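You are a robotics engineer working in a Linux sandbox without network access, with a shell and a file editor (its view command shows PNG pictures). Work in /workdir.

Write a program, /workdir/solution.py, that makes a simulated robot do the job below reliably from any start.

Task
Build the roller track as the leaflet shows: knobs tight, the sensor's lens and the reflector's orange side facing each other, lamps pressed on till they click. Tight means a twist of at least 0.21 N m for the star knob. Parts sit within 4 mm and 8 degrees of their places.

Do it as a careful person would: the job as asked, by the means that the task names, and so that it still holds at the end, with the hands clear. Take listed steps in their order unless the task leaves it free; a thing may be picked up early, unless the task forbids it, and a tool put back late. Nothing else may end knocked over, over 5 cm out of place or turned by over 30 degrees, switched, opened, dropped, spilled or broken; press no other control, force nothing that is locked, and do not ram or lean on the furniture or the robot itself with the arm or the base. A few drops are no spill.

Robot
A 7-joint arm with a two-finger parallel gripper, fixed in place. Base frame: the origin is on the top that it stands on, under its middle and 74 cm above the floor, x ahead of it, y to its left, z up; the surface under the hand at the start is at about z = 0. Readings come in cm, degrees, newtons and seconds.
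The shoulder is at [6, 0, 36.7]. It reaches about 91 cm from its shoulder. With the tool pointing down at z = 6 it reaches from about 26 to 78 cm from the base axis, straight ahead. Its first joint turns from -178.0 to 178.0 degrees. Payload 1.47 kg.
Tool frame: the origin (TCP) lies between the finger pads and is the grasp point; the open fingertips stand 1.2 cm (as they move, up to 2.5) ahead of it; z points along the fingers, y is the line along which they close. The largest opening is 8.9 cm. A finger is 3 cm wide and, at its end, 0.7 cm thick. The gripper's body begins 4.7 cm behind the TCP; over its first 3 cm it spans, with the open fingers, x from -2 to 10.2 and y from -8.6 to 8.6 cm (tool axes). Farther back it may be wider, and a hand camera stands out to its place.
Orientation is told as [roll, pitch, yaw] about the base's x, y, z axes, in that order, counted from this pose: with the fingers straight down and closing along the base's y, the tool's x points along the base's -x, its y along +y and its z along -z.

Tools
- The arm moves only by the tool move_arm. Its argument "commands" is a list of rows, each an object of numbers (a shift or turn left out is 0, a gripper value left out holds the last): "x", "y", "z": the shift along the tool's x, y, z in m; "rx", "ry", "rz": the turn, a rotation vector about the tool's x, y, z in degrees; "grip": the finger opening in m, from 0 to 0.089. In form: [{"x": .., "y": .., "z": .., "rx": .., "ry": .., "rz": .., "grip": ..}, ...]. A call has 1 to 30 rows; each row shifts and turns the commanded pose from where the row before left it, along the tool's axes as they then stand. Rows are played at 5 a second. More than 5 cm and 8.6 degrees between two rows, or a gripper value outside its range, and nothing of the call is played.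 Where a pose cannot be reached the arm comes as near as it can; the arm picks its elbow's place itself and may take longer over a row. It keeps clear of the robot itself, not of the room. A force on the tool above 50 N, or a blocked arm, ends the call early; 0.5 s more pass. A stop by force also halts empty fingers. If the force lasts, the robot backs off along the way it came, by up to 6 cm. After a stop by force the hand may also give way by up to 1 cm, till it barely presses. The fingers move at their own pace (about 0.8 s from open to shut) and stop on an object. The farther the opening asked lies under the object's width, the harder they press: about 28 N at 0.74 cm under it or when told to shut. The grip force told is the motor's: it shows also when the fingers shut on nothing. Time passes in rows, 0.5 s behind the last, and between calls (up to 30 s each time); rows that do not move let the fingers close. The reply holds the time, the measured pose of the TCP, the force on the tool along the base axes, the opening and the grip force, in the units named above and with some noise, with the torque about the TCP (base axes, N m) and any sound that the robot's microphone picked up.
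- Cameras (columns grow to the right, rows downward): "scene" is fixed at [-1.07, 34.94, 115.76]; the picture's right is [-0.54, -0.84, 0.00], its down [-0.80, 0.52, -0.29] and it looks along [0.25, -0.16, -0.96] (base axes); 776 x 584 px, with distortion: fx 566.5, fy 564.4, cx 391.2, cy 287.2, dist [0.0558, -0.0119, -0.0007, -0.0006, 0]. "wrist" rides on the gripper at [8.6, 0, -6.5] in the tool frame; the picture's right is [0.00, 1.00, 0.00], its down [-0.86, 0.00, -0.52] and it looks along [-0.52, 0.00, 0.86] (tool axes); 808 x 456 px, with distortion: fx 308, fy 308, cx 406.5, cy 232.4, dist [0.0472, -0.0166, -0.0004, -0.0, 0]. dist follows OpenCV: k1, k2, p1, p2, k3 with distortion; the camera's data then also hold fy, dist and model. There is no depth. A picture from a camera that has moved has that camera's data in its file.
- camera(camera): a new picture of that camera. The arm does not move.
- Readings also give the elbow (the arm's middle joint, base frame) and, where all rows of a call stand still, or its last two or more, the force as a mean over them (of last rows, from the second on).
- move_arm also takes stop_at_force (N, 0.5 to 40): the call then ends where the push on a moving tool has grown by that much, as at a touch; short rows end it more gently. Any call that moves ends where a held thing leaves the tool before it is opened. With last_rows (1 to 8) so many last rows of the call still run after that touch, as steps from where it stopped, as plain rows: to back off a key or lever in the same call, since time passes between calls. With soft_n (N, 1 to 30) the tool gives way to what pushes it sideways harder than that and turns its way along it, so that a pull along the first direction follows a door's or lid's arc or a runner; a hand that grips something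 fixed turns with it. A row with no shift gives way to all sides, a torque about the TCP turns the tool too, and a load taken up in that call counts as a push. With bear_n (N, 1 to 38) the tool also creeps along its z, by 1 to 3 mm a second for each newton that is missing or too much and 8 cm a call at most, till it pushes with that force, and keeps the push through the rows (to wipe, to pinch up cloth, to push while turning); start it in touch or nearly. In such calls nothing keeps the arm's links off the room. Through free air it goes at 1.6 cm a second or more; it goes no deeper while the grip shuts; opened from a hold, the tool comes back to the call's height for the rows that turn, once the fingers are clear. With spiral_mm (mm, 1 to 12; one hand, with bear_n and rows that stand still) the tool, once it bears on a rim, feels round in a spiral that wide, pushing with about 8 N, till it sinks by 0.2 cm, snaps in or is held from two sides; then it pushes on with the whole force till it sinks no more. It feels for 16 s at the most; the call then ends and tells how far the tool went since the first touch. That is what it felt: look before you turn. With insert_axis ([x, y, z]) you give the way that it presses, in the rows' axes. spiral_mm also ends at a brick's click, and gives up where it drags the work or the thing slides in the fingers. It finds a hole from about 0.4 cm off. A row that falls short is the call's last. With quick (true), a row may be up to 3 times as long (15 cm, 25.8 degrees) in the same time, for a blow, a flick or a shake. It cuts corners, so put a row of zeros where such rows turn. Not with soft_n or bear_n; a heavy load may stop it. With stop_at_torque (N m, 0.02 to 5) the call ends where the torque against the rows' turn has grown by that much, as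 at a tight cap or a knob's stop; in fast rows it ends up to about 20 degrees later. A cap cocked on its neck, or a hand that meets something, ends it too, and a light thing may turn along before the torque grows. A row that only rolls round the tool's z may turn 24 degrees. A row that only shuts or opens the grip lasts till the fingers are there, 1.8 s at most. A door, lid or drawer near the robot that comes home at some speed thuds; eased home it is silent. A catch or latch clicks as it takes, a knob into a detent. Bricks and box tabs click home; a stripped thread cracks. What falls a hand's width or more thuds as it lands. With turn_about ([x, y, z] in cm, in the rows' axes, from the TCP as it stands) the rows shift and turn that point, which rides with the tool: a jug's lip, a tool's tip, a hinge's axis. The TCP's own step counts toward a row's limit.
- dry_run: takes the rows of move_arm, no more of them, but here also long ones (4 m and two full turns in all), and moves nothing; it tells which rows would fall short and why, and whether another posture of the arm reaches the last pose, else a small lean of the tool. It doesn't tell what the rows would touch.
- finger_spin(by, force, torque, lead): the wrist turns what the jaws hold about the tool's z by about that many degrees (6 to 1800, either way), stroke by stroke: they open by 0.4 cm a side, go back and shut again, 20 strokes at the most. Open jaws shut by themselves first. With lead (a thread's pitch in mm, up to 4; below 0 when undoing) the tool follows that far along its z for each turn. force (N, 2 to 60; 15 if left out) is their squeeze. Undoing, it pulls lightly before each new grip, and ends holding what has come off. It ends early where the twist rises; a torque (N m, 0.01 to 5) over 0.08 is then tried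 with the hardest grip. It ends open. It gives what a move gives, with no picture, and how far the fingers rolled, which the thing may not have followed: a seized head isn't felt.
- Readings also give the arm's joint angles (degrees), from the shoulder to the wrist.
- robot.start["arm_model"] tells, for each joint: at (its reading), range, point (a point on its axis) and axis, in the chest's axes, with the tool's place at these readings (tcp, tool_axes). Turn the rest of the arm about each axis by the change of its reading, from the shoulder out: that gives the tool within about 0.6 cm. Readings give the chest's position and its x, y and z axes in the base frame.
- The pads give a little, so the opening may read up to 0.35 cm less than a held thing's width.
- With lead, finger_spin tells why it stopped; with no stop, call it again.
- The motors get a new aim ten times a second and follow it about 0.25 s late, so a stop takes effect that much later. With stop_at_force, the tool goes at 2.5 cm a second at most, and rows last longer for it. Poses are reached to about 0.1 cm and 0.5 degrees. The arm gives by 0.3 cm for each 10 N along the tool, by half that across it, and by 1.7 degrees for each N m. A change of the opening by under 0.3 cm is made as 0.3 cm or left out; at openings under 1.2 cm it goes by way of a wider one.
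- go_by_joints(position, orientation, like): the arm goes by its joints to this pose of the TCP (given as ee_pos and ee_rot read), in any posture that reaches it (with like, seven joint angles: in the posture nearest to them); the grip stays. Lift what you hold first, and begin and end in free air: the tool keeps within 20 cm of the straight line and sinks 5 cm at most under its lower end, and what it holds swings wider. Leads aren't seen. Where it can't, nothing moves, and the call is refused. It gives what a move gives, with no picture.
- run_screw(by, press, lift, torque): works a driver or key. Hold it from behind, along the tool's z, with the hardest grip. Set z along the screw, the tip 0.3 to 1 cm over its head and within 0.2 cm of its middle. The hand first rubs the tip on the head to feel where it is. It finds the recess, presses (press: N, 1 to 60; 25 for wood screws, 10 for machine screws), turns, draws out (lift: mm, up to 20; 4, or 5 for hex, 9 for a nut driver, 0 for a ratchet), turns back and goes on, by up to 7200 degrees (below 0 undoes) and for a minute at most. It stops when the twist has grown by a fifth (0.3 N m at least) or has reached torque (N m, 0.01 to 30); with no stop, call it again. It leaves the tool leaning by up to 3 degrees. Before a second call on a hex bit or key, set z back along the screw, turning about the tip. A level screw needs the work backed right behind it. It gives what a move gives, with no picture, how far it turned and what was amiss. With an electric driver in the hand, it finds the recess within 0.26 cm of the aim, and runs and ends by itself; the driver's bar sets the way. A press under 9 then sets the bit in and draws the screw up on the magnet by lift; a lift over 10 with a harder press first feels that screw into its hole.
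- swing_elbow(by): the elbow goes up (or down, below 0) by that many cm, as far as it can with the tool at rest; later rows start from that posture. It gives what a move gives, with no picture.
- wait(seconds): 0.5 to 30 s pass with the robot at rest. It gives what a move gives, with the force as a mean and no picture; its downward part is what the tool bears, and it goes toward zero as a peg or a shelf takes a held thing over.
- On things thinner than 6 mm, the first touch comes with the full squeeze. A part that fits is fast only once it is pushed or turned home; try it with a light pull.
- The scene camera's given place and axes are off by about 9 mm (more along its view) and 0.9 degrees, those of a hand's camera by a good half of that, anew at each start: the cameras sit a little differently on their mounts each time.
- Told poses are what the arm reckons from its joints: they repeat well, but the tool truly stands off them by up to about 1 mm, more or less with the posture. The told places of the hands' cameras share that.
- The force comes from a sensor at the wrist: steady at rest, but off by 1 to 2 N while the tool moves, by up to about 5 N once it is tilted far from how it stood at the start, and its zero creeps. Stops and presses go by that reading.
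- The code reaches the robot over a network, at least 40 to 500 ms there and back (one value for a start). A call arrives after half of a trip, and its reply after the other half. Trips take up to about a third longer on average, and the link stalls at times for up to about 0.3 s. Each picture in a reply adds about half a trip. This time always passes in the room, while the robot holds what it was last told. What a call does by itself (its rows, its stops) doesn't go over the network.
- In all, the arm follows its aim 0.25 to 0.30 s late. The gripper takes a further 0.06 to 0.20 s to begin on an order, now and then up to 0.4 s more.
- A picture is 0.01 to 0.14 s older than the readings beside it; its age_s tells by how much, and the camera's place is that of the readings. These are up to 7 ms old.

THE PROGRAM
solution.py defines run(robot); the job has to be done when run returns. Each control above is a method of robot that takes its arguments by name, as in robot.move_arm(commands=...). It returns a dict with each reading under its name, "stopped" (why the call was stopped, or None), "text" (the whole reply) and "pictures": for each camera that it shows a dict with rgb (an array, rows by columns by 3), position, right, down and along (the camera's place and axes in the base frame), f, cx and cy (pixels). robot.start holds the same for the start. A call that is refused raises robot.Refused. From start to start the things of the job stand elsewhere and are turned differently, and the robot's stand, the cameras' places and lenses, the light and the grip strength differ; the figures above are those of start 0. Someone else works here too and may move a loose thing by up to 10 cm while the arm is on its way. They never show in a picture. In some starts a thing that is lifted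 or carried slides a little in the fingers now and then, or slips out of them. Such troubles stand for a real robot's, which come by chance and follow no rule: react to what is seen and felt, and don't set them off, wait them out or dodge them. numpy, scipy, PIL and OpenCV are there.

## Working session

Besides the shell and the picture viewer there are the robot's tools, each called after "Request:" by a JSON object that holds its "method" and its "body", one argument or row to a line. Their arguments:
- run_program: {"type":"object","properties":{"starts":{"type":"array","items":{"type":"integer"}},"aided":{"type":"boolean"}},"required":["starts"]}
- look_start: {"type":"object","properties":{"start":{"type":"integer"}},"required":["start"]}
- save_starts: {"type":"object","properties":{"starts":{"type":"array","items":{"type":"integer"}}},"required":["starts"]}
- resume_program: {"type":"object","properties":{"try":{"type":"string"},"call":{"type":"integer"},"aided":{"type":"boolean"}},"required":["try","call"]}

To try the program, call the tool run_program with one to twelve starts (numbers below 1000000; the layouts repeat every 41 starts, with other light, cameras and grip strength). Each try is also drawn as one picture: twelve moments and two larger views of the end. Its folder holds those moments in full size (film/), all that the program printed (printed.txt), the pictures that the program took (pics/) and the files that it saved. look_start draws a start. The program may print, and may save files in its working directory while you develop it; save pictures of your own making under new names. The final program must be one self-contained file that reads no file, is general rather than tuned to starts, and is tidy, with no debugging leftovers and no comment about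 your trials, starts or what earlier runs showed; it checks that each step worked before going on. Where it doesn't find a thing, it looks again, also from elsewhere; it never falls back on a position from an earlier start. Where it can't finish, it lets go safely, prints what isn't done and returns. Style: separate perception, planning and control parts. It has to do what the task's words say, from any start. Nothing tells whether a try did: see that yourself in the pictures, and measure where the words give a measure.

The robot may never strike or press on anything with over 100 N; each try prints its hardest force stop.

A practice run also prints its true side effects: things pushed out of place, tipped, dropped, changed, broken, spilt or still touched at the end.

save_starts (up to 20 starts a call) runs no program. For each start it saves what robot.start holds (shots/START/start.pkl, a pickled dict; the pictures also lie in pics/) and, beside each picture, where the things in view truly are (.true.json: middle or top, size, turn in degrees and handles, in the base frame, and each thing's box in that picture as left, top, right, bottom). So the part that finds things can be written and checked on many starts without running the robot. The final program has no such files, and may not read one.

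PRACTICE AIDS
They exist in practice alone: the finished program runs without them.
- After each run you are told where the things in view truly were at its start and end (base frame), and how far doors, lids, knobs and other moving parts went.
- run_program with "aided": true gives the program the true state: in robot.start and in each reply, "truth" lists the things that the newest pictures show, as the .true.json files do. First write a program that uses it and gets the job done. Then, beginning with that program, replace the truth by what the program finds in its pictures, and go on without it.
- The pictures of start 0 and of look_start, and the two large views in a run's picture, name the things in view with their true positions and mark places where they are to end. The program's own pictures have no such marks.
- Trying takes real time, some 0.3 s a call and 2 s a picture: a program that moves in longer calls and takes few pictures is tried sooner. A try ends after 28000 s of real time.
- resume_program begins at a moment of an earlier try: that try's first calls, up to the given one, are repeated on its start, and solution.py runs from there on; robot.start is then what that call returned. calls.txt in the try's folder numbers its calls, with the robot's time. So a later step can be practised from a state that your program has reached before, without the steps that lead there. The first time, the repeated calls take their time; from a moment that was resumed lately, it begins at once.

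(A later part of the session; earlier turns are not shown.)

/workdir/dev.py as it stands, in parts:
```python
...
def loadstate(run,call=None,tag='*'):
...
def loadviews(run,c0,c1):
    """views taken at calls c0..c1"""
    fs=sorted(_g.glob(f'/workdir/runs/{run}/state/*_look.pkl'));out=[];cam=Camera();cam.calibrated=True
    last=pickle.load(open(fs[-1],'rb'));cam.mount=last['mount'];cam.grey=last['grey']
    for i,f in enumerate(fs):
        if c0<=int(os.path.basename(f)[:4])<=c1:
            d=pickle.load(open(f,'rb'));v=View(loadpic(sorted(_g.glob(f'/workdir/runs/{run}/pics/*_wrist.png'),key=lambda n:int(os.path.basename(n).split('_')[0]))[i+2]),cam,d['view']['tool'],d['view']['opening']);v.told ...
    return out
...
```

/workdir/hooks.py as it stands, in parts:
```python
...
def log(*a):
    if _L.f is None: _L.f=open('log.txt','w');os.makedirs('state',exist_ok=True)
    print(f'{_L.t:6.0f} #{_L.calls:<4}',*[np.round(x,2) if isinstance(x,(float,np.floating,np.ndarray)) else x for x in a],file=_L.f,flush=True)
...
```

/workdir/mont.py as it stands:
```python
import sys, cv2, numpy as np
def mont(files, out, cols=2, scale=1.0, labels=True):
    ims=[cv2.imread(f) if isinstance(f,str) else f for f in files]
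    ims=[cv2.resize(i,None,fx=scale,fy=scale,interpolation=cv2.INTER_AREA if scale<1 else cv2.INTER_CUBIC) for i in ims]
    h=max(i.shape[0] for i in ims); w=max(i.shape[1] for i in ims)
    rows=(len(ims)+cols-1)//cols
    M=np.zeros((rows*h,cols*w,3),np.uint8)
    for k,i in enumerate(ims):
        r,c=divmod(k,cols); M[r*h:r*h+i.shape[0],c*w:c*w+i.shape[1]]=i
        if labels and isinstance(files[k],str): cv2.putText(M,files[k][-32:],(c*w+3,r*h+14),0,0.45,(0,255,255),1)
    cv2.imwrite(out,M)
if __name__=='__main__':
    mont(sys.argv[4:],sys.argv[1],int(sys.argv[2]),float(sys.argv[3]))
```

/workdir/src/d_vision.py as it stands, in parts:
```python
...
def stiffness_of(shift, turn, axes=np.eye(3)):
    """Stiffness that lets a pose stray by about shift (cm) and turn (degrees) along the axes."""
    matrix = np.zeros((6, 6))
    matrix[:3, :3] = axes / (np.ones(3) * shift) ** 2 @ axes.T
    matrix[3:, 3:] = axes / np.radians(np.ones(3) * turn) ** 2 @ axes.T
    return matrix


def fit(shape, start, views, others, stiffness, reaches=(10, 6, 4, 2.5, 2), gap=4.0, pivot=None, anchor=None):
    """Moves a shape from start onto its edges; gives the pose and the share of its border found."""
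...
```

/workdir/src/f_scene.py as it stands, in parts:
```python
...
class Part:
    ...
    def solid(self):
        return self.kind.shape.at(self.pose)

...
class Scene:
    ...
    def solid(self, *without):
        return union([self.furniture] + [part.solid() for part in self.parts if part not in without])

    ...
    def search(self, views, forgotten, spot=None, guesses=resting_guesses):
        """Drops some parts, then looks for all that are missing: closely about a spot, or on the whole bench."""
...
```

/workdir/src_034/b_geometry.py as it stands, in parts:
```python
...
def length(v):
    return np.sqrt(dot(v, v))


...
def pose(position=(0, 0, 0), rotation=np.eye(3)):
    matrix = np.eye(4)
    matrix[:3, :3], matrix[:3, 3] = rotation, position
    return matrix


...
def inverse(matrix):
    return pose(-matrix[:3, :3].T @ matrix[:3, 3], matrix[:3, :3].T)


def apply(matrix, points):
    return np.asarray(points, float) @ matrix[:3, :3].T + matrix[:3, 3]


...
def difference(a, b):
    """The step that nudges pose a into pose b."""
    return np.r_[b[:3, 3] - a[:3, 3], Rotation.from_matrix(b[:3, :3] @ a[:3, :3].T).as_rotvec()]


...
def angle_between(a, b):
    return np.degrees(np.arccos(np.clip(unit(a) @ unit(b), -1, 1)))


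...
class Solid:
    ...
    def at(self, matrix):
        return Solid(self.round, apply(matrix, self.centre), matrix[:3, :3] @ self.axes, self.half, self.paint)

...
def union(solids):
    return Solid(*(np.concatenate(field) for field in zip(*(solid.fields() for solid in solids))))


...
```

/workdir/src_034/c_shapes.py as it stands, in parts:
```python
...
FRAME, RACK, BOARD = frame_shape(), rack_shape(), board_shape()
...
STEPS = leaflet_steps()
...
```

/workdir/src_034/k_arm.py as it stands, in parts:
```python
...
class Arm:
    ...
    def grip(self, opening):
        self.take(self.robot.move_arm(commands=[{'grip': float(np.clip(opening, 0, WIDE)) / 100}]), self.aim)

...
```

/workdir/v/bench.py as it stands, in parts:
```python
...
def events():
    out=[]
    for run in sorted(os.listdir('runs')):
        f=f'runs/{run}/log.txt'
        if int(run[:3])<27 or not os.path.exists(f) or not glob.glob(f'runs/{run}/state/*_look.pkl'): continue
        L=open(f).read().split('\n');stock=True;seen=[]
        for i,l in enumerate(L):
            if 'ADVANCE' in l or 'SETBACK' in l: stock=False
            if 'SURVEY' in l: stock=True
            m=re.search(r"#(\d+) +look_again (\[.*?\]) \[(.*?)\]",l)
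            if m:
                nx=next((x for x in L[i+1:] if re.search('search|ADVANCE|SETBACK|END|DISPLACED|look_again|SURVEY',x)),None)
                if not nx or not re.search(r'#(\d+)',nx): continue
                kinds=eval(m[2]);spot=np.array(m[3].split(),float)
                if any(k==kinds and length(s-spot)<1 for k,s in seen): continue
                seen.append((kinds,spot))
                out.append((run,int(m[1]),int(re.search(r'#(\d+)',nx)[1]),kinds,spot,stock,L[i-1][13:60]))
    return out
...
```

```bash
cd /workdir && tail -22 runs/033_start19/log.txt | cut -c1-200; cat > v/t13.py <<'E'
from dev import *
run=sys.argv[1]
for c0,c1 in eval(sys.argv[2]):
    vs=loadviews(run,c0,c1)
    for v in vs:
        d,sc=loadstate(run,v.call,'look')
        others=union([FRAME[:0]]+[p.solid() for p in sc.parts if p.step])
        P,s=fit(FRAME,sc.frame,[v],others,stiffness_of(.5,.5),(8,5,3,2,2),4.0,(0,0,5))
        s0=fit(FRAME,sc.frame,[v],others,stiffness_of(.001,.001),(2,),4.0,(0,0,5))[1]
        print(v.call,d['joints'].round(),apply(P,(0,0,5))-apply(sc.frame,(0,0,5)),np.degrees(difference(sc.frame,P)[3:]),round(s,2),round(s0,2),length(v.eye-sc.frame[:3,3]).round())
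print(np.degrees(difference(pose(),v.camera.mount)[3:]),v.camera.mount[:3,3],v.focal,v.middle,v.bend)
E
./py v/t13.py 034_start15 "[(248,260),(305,320),(869,885)]"; ./py v/t13.py 034_start11 "[(819,835)]"
```

```text
    return self.survey()
           ~~~~~~~~~~~^^
  File "solution.py", line 2544, in f
    t=_time.process_time();r=o(self,*a,**k)
                             ~^^^^^^^^^^^^^
  File "solution.py", line 2429, in survey
    worker.take_stock(views)
    ~~~~~~~~~~~~~~~~~^^^^^^^
  File "solution.py", line 2209, in take_stock
    scene.find_furniture(views)
    ~~~~~~~~~~~~~~~~~~~~^^^^^^^
  File "solution.py", line 1186, in find_furniture
    self.rack = find_holder(RACK, 18, 9.45, laden, plot, views, self.backdrop, END_STOP)
                ~~~~~~~~~~~^^^^^^^^^^^^^^^^^^^^^^^^^^^^^^^^^^^^^^^^^^^^^^^^^^^^^^^^^^^^^
  File "solution.py", line 871, in find_holder
    place = plot.best_matches(wood, bar_template(half_x, half_y, 2.5), half_x + 8, 1, 1)[0][1]
            ~~~~~~~~~~~~~~~~~^^^^^^^^^^^^^^^^^^^^^^^^^^^^^^^^^^^^^^^^^^^^^^^^^^^^^^^^^^^
  File "solution.py", line 821, in best_matches
    best[(np.abs(apply(inverse(place), self.cells)[..., :2]) < apart_by).all(-1)] = -np.inf
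    ~~~~^^^^^^^^^^^^^^^^^^^^^^^^^^^^^^^^^^^^^^^^^^^^^^^^^^^^^^^^^^^^^^^^^^^^^^^^^
IndexError: boolean index did not match indexed array along axis 0; size of axis is 1 but size of corresponding boolean axis is 160

248 [  8.  19.  -9. 123.   4.  72.  -4.] [ 0.06 -0.07  0.05] [ 0.16 -0.15 -0.07] 0.68 0.65 31.0
253 [ 41.  -5.  10. 157. 135. -44. -42.] [-0.1  -0.27 -0.  ] [ 0.11  0.2  -0.18] 0.68 0.23 36.0
255 [ 92. -26. -84. 138. 145. -50. -68.] [-0.39  0.01  0.02] [ 0.48  0.22 -0.05] 0.61 0.2 41.0
257 [ 111.  -31.  -93.  132.  141.  -53. -137.] [-0.43 -0.03 -0.11] [0.1  0.47 0.09] 0.69 0.12 35.0
305 [-49.  35. 105. 151. 133. -47.   4.] [-0.16 -0.47 -0.17] [-0.11  0.1   0.05] 0.3 0.04 28.0
308 [-25.  36. 113. 154. 120. -63. -48.] [-0.06 -0.66 -0.37] [-0.12  0.03  0.04] 0.3 0.1 32.0
310 [-40.  25.  98. 137. 147. -51. -70.] [-0.17 -0.14 -0.14] [0.02 0.07 0.04] 0.32 0.17 29.0
312 [ -19.   25.   84.  130.  148.  -52. -145.] [-0.04 -0.41 -0.01] [-0.18  0.07 -0.04] 0.28 0.18 31.0
317 [ 39. -38.  25. 154.  17.  61. -79.] [-0.01  0.07 -0.06] [ 0.08 -0.08  0.03] 0.51 0.49 42.0
869 [ 30.   3.   2. 127.   0.  47.   2.] [0.05 0.   0.05] [ 0.01 -0.14 -0.01] 0.61 0.61 38.0
874 [  87.  -40.  -25.  159.  129.  -39. -117.] [-0.19 -0.25 -0.11] [-0.05  0.07 -0.  ] 0.41 0.15 37.0
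876 [ 147.  -35. -100.  126.  137.  -56.  -63.] [-0.44 -0.07 -0.27] [ 0.21  0.35 -0.4 ] 0.3 0.14 30.0
878 [ 159.  -44. -101.  119.  130.  -62. -133.] [-0.39 -0.25 -0.06] [-0.12  0.26  0.1 ] 0.43 0.06 30.0
883 [ 74. -17. -33. 153. -13.  42. -63.] [-0.07  0.07 -0.01] [ 0.07  0.12 -0.03] 0.63 0.45 30.0
[-0.    0.44 -0.41] [-0.45  0.15  0.64] [308. 308.] [406.5 232.4] [ 0.05 -0.02 -0.   -0.    0.  ]
819 [ 23.  -5.  -3. 136.  -1.  47.   1.] [0.03 0.   0.08] [ 0.    0.08 -0.01] 0.65 0.64 40.0
823 [ 50.  -2.  16. 155. 132. -43. -42.] [ 0.02 -0.11  0.07] [-0.12  0.05  0.09] 0.41 0.44 32.0
825 [117. -30. -89. 136. 140. -52. -64.] [-0.02 -0.07 -0.  ] [ 0.02 -0.04  0.03] 0.45 0.4 31.0
827 [ 134.  -34.  -97.  129.  138.  -55. -136.] [-0.02 -0.08  0.  ] [ 0.1   0.05 -0.07] 0.52 0.5 31.0
832 [ 47. -30. -13. 154.  -8.  56. -59.] [-0.04 -0.02 -0.04] [-0.09 -0.02  0.06] 0.52 0.52 38.0
[-0.14  0.1  -0.17] [-0.3  -0.55 -0.58] [308. 308.] [406.5 232.4] [ 0.05 -0.02 -0.   -0.    0.  ]
```

```bash
cd /workdir && for s in 034_start15 033_start5 031_start6; do echo == $s; awk '/ADVANCE (near guide|star knob [34]|sensor)/{f=1} /ADVANCE (star knob [12]|reflector|green|far|roller)/{f=0} f' runs/$s/log.txt | grep "ADVANCE\|  frame\|refit leave\|held\|lowered\|SETBACK" | cut -c1-150 | head -52; done
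```

```text
== 034_start15
   564 #280  ADVANCE near guide rail
   594 #295    held score 0.53 shift [ 0.14 -0.    0.17] turn [-0.01  1.45  0.01] err [-0.06 -0.33 -0.09]
   594 #295    frame [ 0.03 -0.25 -0.01] [-0.01  0.01 -0.04]
   597 #297    held score 0.54 shift [-0.01  0.    0.02] turn [-0.05  0.19 -0.01] err [-0.01 -0.32 -0.13]
   597 #297    frame [-0.1 -0.  -0. ] [ 0.    0.01 -0.01]
   600 #299    held score 0.56 shift [ 0.01  0.   -0.  ] turn [-0.06  0.02 -0.05] err [-0.01 -0.33 -0.14]
   600 #299    frame [0. 0. 0.] [0. 0. 0.]
   604 #301    lowered, above 0.89
   611 #302        move_arm {'bear_n': 10, 'spiral_mm': 4} [-7.98 -4.07  9.31] w 0.28 F [-0.4, 0.0, 0.0] stopped in row 2: it sank and bears again, or
   617 #305    refit leave guide rail score 0.86 moved [0.36 0.49] err [-0.07 -0.28 -0.02]
   617 #305  SETBACK the guide rail does not sit as it should [('guide rail', array([-9.7,  1.4,  7.4]))]
   977 #452  ADVANCE near guide rail
   997 #461    held score 0.88 shift [-0.01 -0.03  0.11] turn [-0.17  3.23 -0.53] err [ 0.11  0.13 -0.03]
   997 #461    frame [0.03 0.01 0.01] [ 0.01 -0.   -0.01]
  1000 #463    held score 0.89 shift [ 0.01 -0.01  0.  ] turn [-0.06  0.04  0.05] err [0.03 0.2  0.1 ]
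  1000 #463    frame [0.08 0.02 0.03] [ 0.01 -0.03 -0.03]
  1003 #465    held score 0.87 shift [ 0. -0.  0.] turn [-0.02  0.04  0.04] err [0.11 0.17 0.02]
  1003 #465    frame [ 0.08 -0.    0.04] [ 0.   -0.05 -0.03]
  1008 #467    lowered, above -0.02
  1014 #470    refit leave guide rail score 0.94 moved [0.09 0.17] err [ 0.02  0.07 -0.01]
  1445 #534  ADVANCE star knob 3
  1468 #545    held score 0.33 shift [-0.   -0.   -0.06] turn [-0.    0.27 -0.  ] err [ 0.18 -0.22 -0.01]
  1471 #547    held score 0.37 shift [ 0.01 -0.   -0.01] turn [ 0.   -0.05  0.  ] err [ 0.2  -0.26  0.05]
  1474 #549    held score 0.34 shift [ 0.01 -0.   -0.01] turn [-0.   -0.05 -0.  ] err [ 0.29 -0.27  0.08]
  1478 #551    lowered, above 0.07
  1483 #554    refit leave star knob score 0.58 moved [0.06 0.07] err [ 0.2  -0.18 -0.06]
  1483 #554  ADVANCE star knob 3
  1504 #565    held score 0.65 shift [ 0.03 -0.01 -0.04] turn [ 0.09 -0.72  0.  ] err [ 0.1   0.12 -0.05]
  1504 #565    frame [ 0.02 -0.03  0.01] [-0.   -0.   -0.02]
  1507 #567    held score 0.69 shift [ 0.03 -0.   -0.01] turn [ 0.04 -0.21 -0.  ] err [ 0.18  0.05 -0.04]
  1507 #567    frame [ 0.09 -0.05  0.01] [ 0.   -0.02 -0.  ]
  1510 #569    held score 0.67 shift [-0.04 -0.01  0.02] turn [ 0.15  0.47 -0.  ] err [ 0.12  0.05 -0.04]
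  1510 #569    frame [-0.04 -0.07  0.01] [-0.   -0.   -0.01]
  1514 #571    lowered, above 0.67
  1681 #577    refit leave star knob score 0.34 moved [0.16 0.07] err [0.19 0.16 0.05]
  1681 #577  ADVANCE star knob 4
  1709 #591    held score 0.68 shift [ 0.03 -0.01  0.19] turn [ 0.21 -2.99 -0.16] err [-0.05  0.17 -0.08]
  1711 #593    held score 0.77 shift [-0.03 -0.01  0.02] turn [ 0.26 -0.01 -0.19] err [ 0.01  0.2  -0.03]
  1714 #595    held score 0.75 shift [ 0.    0.   -0.01] turn [ 0.09  0.17 -0.07] err [-0.04  0.13 -0.01]
  1718 #597    lowered, above -0.03
  1724 #600    refit leave star knob score 0.64 moved [0.38 0.09] err [ 0.13 -0.03 -0.06]
  1724 #600  ADVANCE star knob 4
  1753 #615    held score 0.59 shift [0.01 0.   0.09] turn [-0.05 -0.83 -0.  ] err [-0.14  0.07 -0.3 ]
  1753 #615    frame [-0.19 -0.03  0.01] [0.   0.   0.03]
  1755 #617    held score 0.7 shift [-0.05 -0.01  0.04] turn [ 0.15  0.8  -0.  ] err [-0.2   0.04 -0.33]
  1755 #617    frame [-0.16  0.03  0.  ] [0.01 0.   0.04]
  1758 #619    held score 0.67 shift [ 0.02 -0.01 -0.02] turn [ 0.1  -0.18  0.  ] err [-0.21  0.12 -0.29]
  1758 #619    frame [-0.16  0.03  0.01] [-0.    0.01 -0.  ]
  1762 #621    lowered, above 0.46
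  1951 #627    refit leave star knob score 0.43 moved [0.35 0.14] err [-0.22  0.32  0.04]
  1995 #648  ADVANCE sensor
  2028 #663  SETBACK the sensor slipped out of the fingers []
== 033_start5
  1230 #440  ADVANCE near guide rail
  1235 #443  SETBACK the guide rail is not where it was [('guide rail', array([  3. , -31.9,   1.2]))]
  1264 #456  ADVANCE near guide rail
  1300 #469    held score 0.9 shift [0.01 0.03 0.2 ] turn [-0.08  2.76  0.04] err [-0.09 -0.04 -0.09]
  1300 #469    frame [ 0.02 -0.07  0.  ] [-0.    0.01 -0.  ]
  1303 #471    held score 0.9 shift [ 0.02  0.01 -0.03] turn [-0.01 -0.17 -0.05] err [-0.02 -0.   -0.07]
  1303 #471    frame [ 0.06 -0.07  0.02] [-0.02 -0.02  0.01]
  1306 #473    held score 0.91 shift [ 0.    0.   -0.01] turn [ 0.02 -0.11 -0.03] err [-0.08  0.04 -0.01]
  1306 #473    frame [ 0.05 -0.08  0.03] [-0.02 -0.03 -0.  ]
  1313 #475    lowered, above -0.01
  1319 #478    refit leave guide rail score 0.92 moved [0.05 0.29] err [-0.05 -0.   -0.01]
  1840 #569  ADVANCE star knob 3
  1872 #583    held score 0.91 shift [-0.02  0.02 -0.  ] turn [-0.14  1.52  0.12] err [-0.19 -0.05  0.  ]
  1875 #585    held score 0.79 shift [-0.02  0.01  0.01] turn [-0.05 -0.26  0.05] err [-0.09 -0.05  0.01]
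  1879 #587    held score 0.74 shift [ 0.04  0.   -0.04] turn [-0.01 -0.22  0.01] err [-0.14 -0.02  0.06]
  1884 #589    lowered, above 0.05
  1892 #592    refit leave star knob score 0.81 moved [0.05 0.04] err [-0.11  0.06 -0.06]
  1892 #592  ADVANCE star knob 3
  1916 #602    held score 0.61 shift [0.02 0.01 0.01] turn [-0.16 -0.41 -0.  ] err [-0.05 -0.    0.04]
  1916 #602    frame [ 0.06 -0.08  0.02] [-0.01 -0.02  0.  ]
  1920 #604    held score 0.62 shift [ 0.07  0.   -0.05] turn [-0.04 -0.8  -0.  ] err [-0.07  0.06  0.03]
  1920 #604    frame [ 0.03 -0.1   0.01] [-0.01 -0.01 -0.03]
  1924 #606    held score 0.62 shift [ 0.04 -0.    0.06] turn [ 0.   -1.19 -0.  ] err [-0.07  0.13  0.03]
  1924 #606    frame [ 0.01 -0.12  0.  ] [ 0.01 -0.   -0.01]
  1928 #608    lowered, above 0.81
  2094 #614    refit leave star knob score 0.55 moved [0.03 0.08] err [-0.15  0.04  0.04]
  2094 #614  ADVANCE star knob 4
  2126 #627    held score 0.37 shift [-0.03  0.   -0.01] turn [ 0.   -0.06  0.01] err [ 0.11  0.07 -0.43]
  2130 #629    held score 0.41 shift [-0.02  0.    0.02] turn [ 0.   -0.16  0.  ] err [ 0.05  0.05 -0.4 ]
  2134 #631    held score 0.3 shift [ 0.01  0.   -0.02] turn [0.   0.05 0.  ] err [ 0.12  0.03 -0.45]
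  2138 #633    lowered, above -0.39
  2145 #636    refit leave star knob score 0.59 moved [0.12 0.16] err [-0.06  0.04 -0.06]
  2145 #636  ADVANCE star knob 4
  2176 #648        go_by_joints {} [ -4.53 -25.55  24.16] w 0.0 F [-1.0, 1.2, 0.3] the held thing left the tool; the commanded pose is now the measure
  2176 #648  SETBACK the star knob slipped out of the fingers []
  2203 #663  ADVANCE star knob 4
  2231 #672        go_by_joints {} [ -1.17 -32.87  13.5 ] w 0.0 F [-0.8, 1.1, -0.3] the held thing left the tool; the commanded pose is now the measur
  2231 #672  SETBACK the star knob slipped out of the fingers []
  2275 #689  ADVANCE star knob 4
  2306 #701    held score 0.7 shift [ 0.03 -0.    0.05] turn [ 0.    0.67 -0.  ] err [0.08 0.06 0.02]
  2309 #703    held score 0.87 shift [-0.04  0.01  0.15] turn [ 0.02 -3.18 -0.01] err [ 0.01  0.21 -0.05]
  2313 #705    held score 0.8 shift [-0.07 -0.01  0.05] turn [ 0.16  0.01 -0.11] err [ 0.    0.38 -0.07]
  2318 #707    lowered, above -0.09
  2324 #710    refit leave star knob score 0.66 moved [0.3  0.01] err [ 0.13  0.11 -0.07]
  2324 #710  ADVANCE star knob 4
  2356 #724    held score 0.69 shift [0.02 0.   0.06] turn [ 0.03 -0.69  0.  ] err [-0.04  0.07 -0.06]
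  2356 #724    frame [ 0.03 -0.02 -0.  ] [ 0. -0.  0.]
  2359 #726    held score 0.61 shift [-0.06  0.01  0.06] turn [-0.1  0.  -0. ] err [-0.11  0.03 -0.1 ]
  2359 #726    frame [ 0.01 -0.02  0.  ] [ 0.    0.   -0.01]
  2363 #728    held score 0.7 shift [ 0.01  0.01 -0.03] turn [-0.14  0.3  -0.  ] err [-0.15  0.07 -0.06]
  2363 #728    frame [-0.05 -0.04  0.  ] [0.   0.01 0.03]
  2368 #730    lowered, above 0.65
== 031_start6
   503 #266  ADVANCE near guide rail
   530 #278    held score 0.9 shift [-0.03  0.   -0.04] turn [ 0.02 -0.27  0.06] err [-0.1   0.04 -0.07]
   530 #278    frame [ 0.04 -0.04 -0.  ] [ 0.01  0.01 -0.01]
   532 #280    held score 0.9 shift [-0.02 -0.   -0.01] turn [ 0.01 -0.09  0.  ] err [-0.06  0.02 -0.02]
   532 #280    frame [ 0.05 -0.04  0.01] [ 0.01 -0.   -0.01]
   535 #282    held score 0.92 shift [ 0.01 -0.    0.01] turn [0.01 0.05 0.  ] err [-0.08 -0.01 -0.02]
   535 #282    frame [ 0.06 -0.04  0.02] [ 0.01 -0.02 -0.02]
   540 #284    lowered, above -0.01
   545 #287    refit leave guide rail score 0.94 moved [0.1  0.09] err [-0.1   0.13 -0.01]
  1137 #442  ADVANCE star knob 3
  1162 #456    held score 0.87 shift [-0.03 -0.   -0.03] turn [-0.05  1.86  0.05] 
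  1164 #458    held score 0.85 shift [-0.    0.01 -0.  ] turn [-0.07 -0.16  0.06] err [-0.1   0.03 -0.03]
  1167 #460    held score 0.83 shift [ 0.08 -0.   -0.12] turn [ 0.01 -0.81 -0.01] err [-0.08  0.08  0.05]
  1170 #462    lowered, above 0.08
  1176 #465    refit leave star knob score 0.73 moved [0.05 0.07] 
  1176 #465  ADVANCE star knob 3
  1192 #473    held score 0.65 shift [-0.03 -0.    0.09] turn [ 0.03 -1.05  0.  ] 
  1192 #473    frame [ 0.03 -0.03  0.01] [-0.   -0.01  0.01]
  1194 #475    held score 0.67 shift [ 0.01 -0.   -0.07] turn [0.01 0.7  0.  ] 
  1194 #475    frame [ 0.05 -0.07  0.02] [-0.01 -0.02  0.  ]
  1196 #477    held score 0.63 shift [-0.   -0.    0.01] turn [0.01 0.37 0.  ] 
  1196 #477    frame [ 0.03 -0.09  0.  ] [ 0.01 -0.   -0.01]
  1200 #479    lowered, above 0.76
  1364 #485    refit leave star knob score 0.51 moved [0.07 0.09] 
  1364 #485  ADVANCE star knob 4
  1390 #499    held score 0.88 shift [-0.02 -0.   -0.06] turn [ 0.11  1.35 -0.1 ] err [0.14 0.05 0.02]
  1392 #501    held score 0.87 shift [ 0.03 -0.   -0.04] turn [ 0.07 -0.51 -0.06] err [ 0.09  0.04 -0.05]
  1395 #503    held score 0.89 shift [ 0.02 -0.   -0.03] turn [ 0.04 -0.35 -0.03] err [0.14 0.04 0.05]
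  1398 #505    lowered, above 0.05
  1404 #508    refit leave star knob score 0.67 moved [0.04 0.06] err [ 0.15  0.05 -0.06]
  1404 #508  ADVANCE star knob 4
  1424 #518        move_arm {'stop_at_force': 15} [ -0.07 -54.05  11.73] w 0.0 F [0.1, 0.8, 0.2] stopped in row 12: the held thing left the tool; the 
  1424 #518  SETBACK the star knob slipped out of the fingers []
  1447 #535  ADVANCE star knob 4
  1473 #549    held score 0.64 shift [-0.13 -0.01  0.06] turn [ 0.2   0.19 -0.  ] err [-0.05  0.05 -0.14]
  1473 #549    frame [-0. -0. -0.] [ 0.   -0.    0.02]
  1475 #551    held score 0.59 shift [-0.01 -0.    0.03] turn [-0.03 -0.43  0.  ] err [-0.05 -0.   -0.07]
  1475 #551    frame [ 0.01 -0.03 -0.  ] [ 0.   -0.    0.01]
  1478 #553    held score 0.61 shift [ 0.11  0.01 -0.03] turn [-0.17  1.72 -0.  ] err [0.   0.13 0.14]
  1478 #553    frame [-0.15  0.    0.  ] [0.01 0.   0.03]
  1481 #555    lowered, above 1.03
  1647 #561    refit leave star knob score 0.47 moved [0.08 0.05] err [ 0.01 -0.02  0.04]
  1687 #582  ADVANCE sensor
  1714 #596    held score 0.69 shift [ 0.04  0.   -0.04] turn [-0.1  -0.79  0.01] err [0.09 0.02 0.04]
  1714 #596    frame [ 0.   -0.04 -0.  ] [0.01 0.   0.02]
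  1717 #598    held score 0.68 shift [ 0.03  0.   -0.02] turn [-0.01 -0.1   0.01] err [ 0.05 -0.01  0.03]
  1717 #598    frame [-0.02 -0.03 -0.  ] [ 0.01 -0.    0.02]
  1719 #600    held score 0.69 shift [-0.01  0.   -0.  ] turn [ 0.06  0.02 -0.01] err [0.07 0.06 0.13]
  1719 #600    frame [ 0.01 -0.06  0.01] [-0.   -0.    0.01]
  1725 #602    lowered, above 0.06
  1730 #605    refit leave sensor score 0.49 moved [0.09 0.1 ] err [0.04 0.04 0.01]
```

```bash
cd /workdir && cat > v/t14.py <<'E'
from dev import *
def new(sc,spot,v,start,held,st,wide=True):
    others=union([p.solid() for p in sc.parts if p.step]+[held])
    fits=[fit(FRAME,start,[v],others,st,r,4.0,spot) for r in ((5,3,2,2),(12,8,5,3,2,2))[:1+wide]]
    P,s=fits[0] if fits[0][1]>fits[-1][1]-.05 else fits[1]
    return (P if s>.2 else start),s
A=stiffness_of((.2,.2,.12),(.1,.1,.15))
for run in sys.argv[1:]:
    L=open(f'runs/{run}/log.txt').read().split('\n');prev=-9;step=None;i0=0
    for i,l in enumerate(L):
        m=re.search(r'ADVANCE (.*)',l)
        if m: step=next(s for s in STEPS if s.name==m[1])
        m=re.search(r'#(\d+) +frame \[(.*?)\]',l);h=re.search(r'err \[(.*?)\]',L[i-1])
        if m and h and not(step.name in('roller 2','roller 3','roller 5','roller 6','roller 7')):
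            c=int(m[1]);v=loadviews(run,c,c)[0];d,sc=loadstate(run,c,'look');err=np.array(h[1].split(),float);old=np.array(m[2].split(),float)
            held=d['held'].kind.shape.at(v.tool@inverse(d['grip'].tool))
            if c>prev+2: P=sc.frame
            P,s=new(sc,step.place[:3,3],v,P,held,A);prev=c
            cor=(P@step.place)[:3,3]-(sc.frame@step.place)[:3,3]
            print(run,c,step.name.replace(' ','_'),int(abs(d['joints'][4])>100),f'{s:.2f}',*(f'{x:.2f}' for x in np.r_[err,err-old,err-cor]),flush=True)
E
(timeout 570 ./py v/t14.py 034_start15 033_start5 031_start6 > v/b0.txt 2>&1 & timeout 570 ./py v/t14.py 034_start11 031_start4 033_start27 > v/b1.txt 2>&1; wait); cat v/b0.txt v/b1.txt > v/b2.txt; ./py - <<'E'
import numpy as np,collections
R=[l.split() for l in open('/workdir/v/b2.txt')]
print(len(R),[r for r in R if len(r)!=14][:5])
R=[r for r in R if len(r)==14]
last=[r for r,n in zip(R,R[1:]+[R[0]]) if int(n[1])!=int(r[1])+2]
np.set_printoptions(precision=2,suppress=True)
for run in sorted({r[0] for r in R}):
  for f in '01':
    a=np.array([r[5:] for r in last if r[0]==run and r[3]==f],float)
    if len(a): print(run,f,len(a),np.sqrt((a**2).mean(0)).reshape(3,3).tolist().__repr__()[:0],*[np.sqrt((a**2).mean(0))[i:i+3] for i in (0,3,6)])
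for r in R:
    if r[0]=='034_start15' and r[3]=='1' or np.abs(np.array(r[11:],float)).max()>.25: print(*r)
E
```

```text
220 []
031_start4 0 9  [0.06 0.05 0.09] [0.08 0.06 0.09] [0.06 0.07 0.11]
031_start4 1 2  [0.05 0.02 0.09] [0.09 0.02 0.09] [0.03 0.02 0.11]
031_start6 0 9  [0.08 0.09 0.05] [0.09 0.11 0.04] [0.09 0.11 0.05]
031_start6 1 2  [0.05 0.1  0.14] [0.11 0.13 0.13] [0.11 0.13 0.13]
033_start27 0 9  [0.03 0.08 0.12] [0.04 0.11 0.11] [0.03 0.12 0.12]
033_start27 1 3  [0.03 0.02 0.11] [0.01 0.06 0.11] [0.04 0.07 0.12]
033_start5 0 8  [0.14 0.07 0.06] [0.11 0.12 0.06] [0.11 0.12 0.07]
033_start5 1 2  [0.15 0.05 0.05] [0.12 0.11 0.06] [0.12 0.11 0.08]
034_start11 0 11  [0.1  0.09 0.27] [0.09 0.09 0.27] [0.09 0.08 0.27]
034_start11 1 6  [0.18 0.05 0.44] [0.18 0.07 0.44] [0.19 0.07 0.43]
034_start15 0 10  [0.14 0.09 0.19] [0.1  0.11 0.19] [0.08 0.11 0.19]
034_start15 1 3  [0.26 0.2  0.2 ] [0.05 0.2  0.21] [0.05 0.09 0.24]
034_start15 238 end_stop 0 0.65 -0.01 0.03 0.53 -0.06 -0.02 0.53 -0.06 -0.02 0.53
034_start15 240 end_stop 0 0.68 -0.05 0.01 0.55 -0.12 0.01 0.56 -0.11 0.00 0.58
034_start15 242 end_stop 0 0.60 -0.05 0.04 0.54 -0.09 0.01 0.54 -0.09 0.01 0.55
034_start15 295 near_guide_rail 1 0.23 -0.06 -0.33 -0.09 -0.09 -0.08 -0.08 -0.10 -0.07 -0.07
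034_start15 297 near_guide_rail 1 0.34 -0.01 -0.32 -0.13 0.09 -0.32 -0.13 0.05 0.04 0.02
034_start15 299 near_guide_rail 1 0.25 -0.01 -0.33 -0.14 -0.01 -0.33 -0.14 0.07 0.12 -0.02
034_start15 615 star_knob_4 1 0.43 -0.14 0.07 -0.30 0.05 0.10 -0.31 0.05 0.09 -0.33
034_start15 617 star_knob_4 1 0.23 -0.20 0.04 -0.33 -0.04 0.01 -0.33 -0.02 0.01 -0.33
034_start15 619 star_knob_4 1 0.51 -0.21 0.12 -0.29 -0.05 0.09 -0.30 -0.04 0.09 -0.31
034_start15 802 sensor 1 0.69 -0.18 0.06 -0.06 0.23 0.12 -0.04 0.23 0.10 0.01
034_start15 804 sensor 1 0.67 -0.31 0.10 0.03 0.07 0.13 0.05 0.12 0.13 0.12
034_start15 806 sensor 1 0.63 -0.40 0.03 0.14 -0.07 0.06 0.16 -0.04 0.05 0.28
034_start11 316 end_stop 0 0.53 0.06 -0.21 0.41 0.04 -0.17 0.40 0.04 -0.17 0.40
034_start11 321 end_stop 0 0.60 -0.18 -0.12 0.47 -0.20 -0.10 0.48 -0.20 -0.11 0.49
034_start11 323 end_stop 0 0.68 -0.22 -0.17 0.51 -0.22 -0.15 0.51 -0.22 -0.14 0.51
034_start11 325 end_stop 0 0.53 -0.22 -0.15 0.48 -0.24 -0.14 0.48 -0.24 -0.13 0.48
034_start11 330 end_stop 0 0.74 -0.07 -0.21 0.43 -0.11 -0.14 0.42 -0.11 -0.14 0.42
034_start11 332 end_stop 0 0.65 -0.07 -0.15 0.57 -0.09 -0.12 0.57 -0.09 -0.11 0.56
034_start11 334 end_stop 0 0.60 -0.02 -0.14 0.61 -0.04 -0.11 0.62 -0.04 -0.11 0.62
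034_start11 374 end_stop 1 0.50 -0.11 -0.06 0.28 -0.07 0.01 0.28 -0.06 0.02 0.28
034_start11 376 end_stop 1 0.57 -0.15 -0.06 0.43 -0.10 0.01 0.42 -0.10 0.02 0.41
034_start11 378 end_stop 1 0.53 -0.22 -0.08 0.46 -0.20 -0.07 0.46 -0.20 -0.06 0.45
034_start11 383 end_stop 1 0.57 -0.07 -0.13 0.49 -0.04 -0.06 0.48 -0.04 -0.05 0.48
034_start11 385 end_stop 1 0.48 0.13 -0.13 0.64 0.15 -0.10 0.64 0.15 -0.03 0.63
034_start11 387 end_stop 1 0.50 0.20 -0.06 0.69 0.20 -0.04 0.69 0.21 0.01 0.68
034_start11 392 end_stop 1 0.61 0.25 -0.18 0.62 0.30 -0.10 0.63 0.30 -0.10 0.63
034_start11 394 end_stop 1 0.50 0.20 -0.06 0.60 0.21 -0.03 0.60 0.22 -0.00 0.59
034_start11 396 end_stop 1 0.53 0.23 -0.08 0.65 0.25 -0.08 0.65 0.26 -0.08 0.64
```

```bash
cd /workdir && cat > v/t15.py <<'E'
from dev import *
def hp(sc,part,grip,view,sh,tu):
    start, axes = view.tool @ inverse(grip.tool), view.tool[:3, :3]
    fits = [fit(part.kind.shape, start, [view], sc.solid(part), stiffness_of(sh, (tu, swing, tu), axes),reaches, 4.0, grip.point)
            for swing, reaches in ((0.4, (5, 3, 2, 2)), (8, (28, 18, 12, 8, 5, 3, 2, 2)))]
    place, score = fits[0] if fits[0][1] > fits[1][1] - 0.05 else fits[1]
    return inverse(place) @ view.tool, score
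for run in sorted(os.listdir('runs'))[int(sys.argv[1])::2]:
    if int(run[:3])<33 or not os.path.exists(f'runs/{run}/log.txt'): continue
    L=open(f'runs/{run}/log.txt').read().split('\n');prev=-9;step=None;n=0
    for i,l in enumerate(L):
        m=re.search(r'ADVANCE (.*)',l)
        if m: step=m[1]
        m=re.search(r'#(\d+) +frame \[(.*?)\]',l);h=re.search(r'err \[(.*?)\]',L[i-1])
        if m and h and step=='end stop' and n<3:
            c=int(m[1]);v=loadviews(run,c,c)[0];d,sc=loadstate(run,c,'look');old=np.array(h[1].split(),float);fr=np.array(m[2].split(),float)
            if n==0: gs=[d['grip']]*3
            n+=1;t=[np.array(t['centre']) for t in v.truth if 'stop' in t['name']][0];out=[]
            for j,(sh,tu) in enumerate((((.001,.001,.001),.01),((.6,.01,.01),.2),((.6,.04,.01),.7))):
                tool,s=hp(sc,d['held'],gs[j],v,sh,tu)
                if s>.2 and j: gs[j]=gs[j]._replace(tool=tool,point=apply(tool@inverse(gs[j].tool),gs[j].point))
                P=v.tool@inverse(gs[j].tool);out+=[P[:3,3]-t-fr,round(angle_between(P[:3,2],Z),1),round(float(s),2)]
            if n==3: print(run,c,old-fr,*out,flush=True)
E
(timeout 570 ./py v/t15.py 0 > v/b0.txt 2>&1 & timeout 570 ./py v/t15.py 1 > v/b1.txt 2>&1; wait); cat v/b0.txt v/b1.txt | sort
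```

```text
033_start19 261 [-0.27 -0.14  0.29] [-0.04 -0.01  0.07] 0.4 0.45 [-0.03 -0.02  0.07] 0.2 0.43 [-0.03 -0.01  0.07] 0.0 0.4
033_start21 247 [ 0.06 -0.14  0.15] [ 0.07 -0.07  0.02] 0.8 0.31 [-0.01 -0.08  0.02] 0.9 0.39 [ 0.05 -0.15  0.02] 0.8 0.72
033_start23 276 [-0.05  0.06  0.19] [ 0.08 -0.04  0.09] 1.7 0.32 [ 0.01 -0.04  0.09] 1.8 0.38 [-0.33  0.01  0.1 ] 5.3 0.54
033_start24 226 [-0.04 -0.12 -0.06] [-0.06 -0.12  0.04] 0.4 0.71 [-0.11 -0.12  0.04] 1.2 0.83 [-0.11 -0.12  0.04] 1.2 0.84
033_start27 293 [0.05 0.08 0.17] [0.05 0.09 0.12] 0.7 0.3 [-0.01  0.09  0.12] 2.4 0.76 [0.05 0.08 0.12] 0.4 0.75
034_start10 268 [ 0.03 -0.07 -0.25] [-0.01 -0.02 -0.03] 0.5 0.28 [ 0.01 -0.03 -0.03] 0.4 0.51 [-0.05 -0.05 -0.03] 1.5 0.6
034_start11 316 [ 0.04 -0.17  0.4 ] [ 0.1  -0.03  0.02] 3.2 0.43 [ 0.09 -0.03  0.02] 3.4 0.37 [ 0.01 -0.18  0.01] 4.4 0.89
034_start13 240 [ 0.04 -0.07  0.06] [-0.   -0.07  0.02] 0.0 0.81 [ 0.05 -0.07  0.02] 0.1 0.85 [ 0.05 -0.07  0.02] 0.1 0.85
034_start14 269 [ 0.11 -0.01  0.03] [ 0.11 -0.    0.03] 0.1 0.77 [ 0.09 -0.01  0.03] 0.3 0.83 [ 0.11 -0.01  0.03] 0.3 0.83
034_start15 242 [-0.09  0.01  0.54] [-0.16 -0.05  0.79] 0.1 0.13 [-0.16 -0.05  0.79] 0.1 0.15 [0.01 0.   0.71] 0.3 0.58
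034_start17 287 [0.04 0.   0.03] [ 0.04  0.02 -0.1 ] 0.5 0.07 [ 0.06  0.01 -0.1 ] 0.3 0.76 [ 0.06  0.   -0.1 ] 0.2 0.8
034_start18 254 [ 0.05 -0.14 -0.33] [ 0.03 -0.1  -0.01] 0.9 0.37 [ 0.04 -0.11 -0.01] 0.6 0.57 [ 0.03 -0.12 -0.01] 0.6 0.61
```

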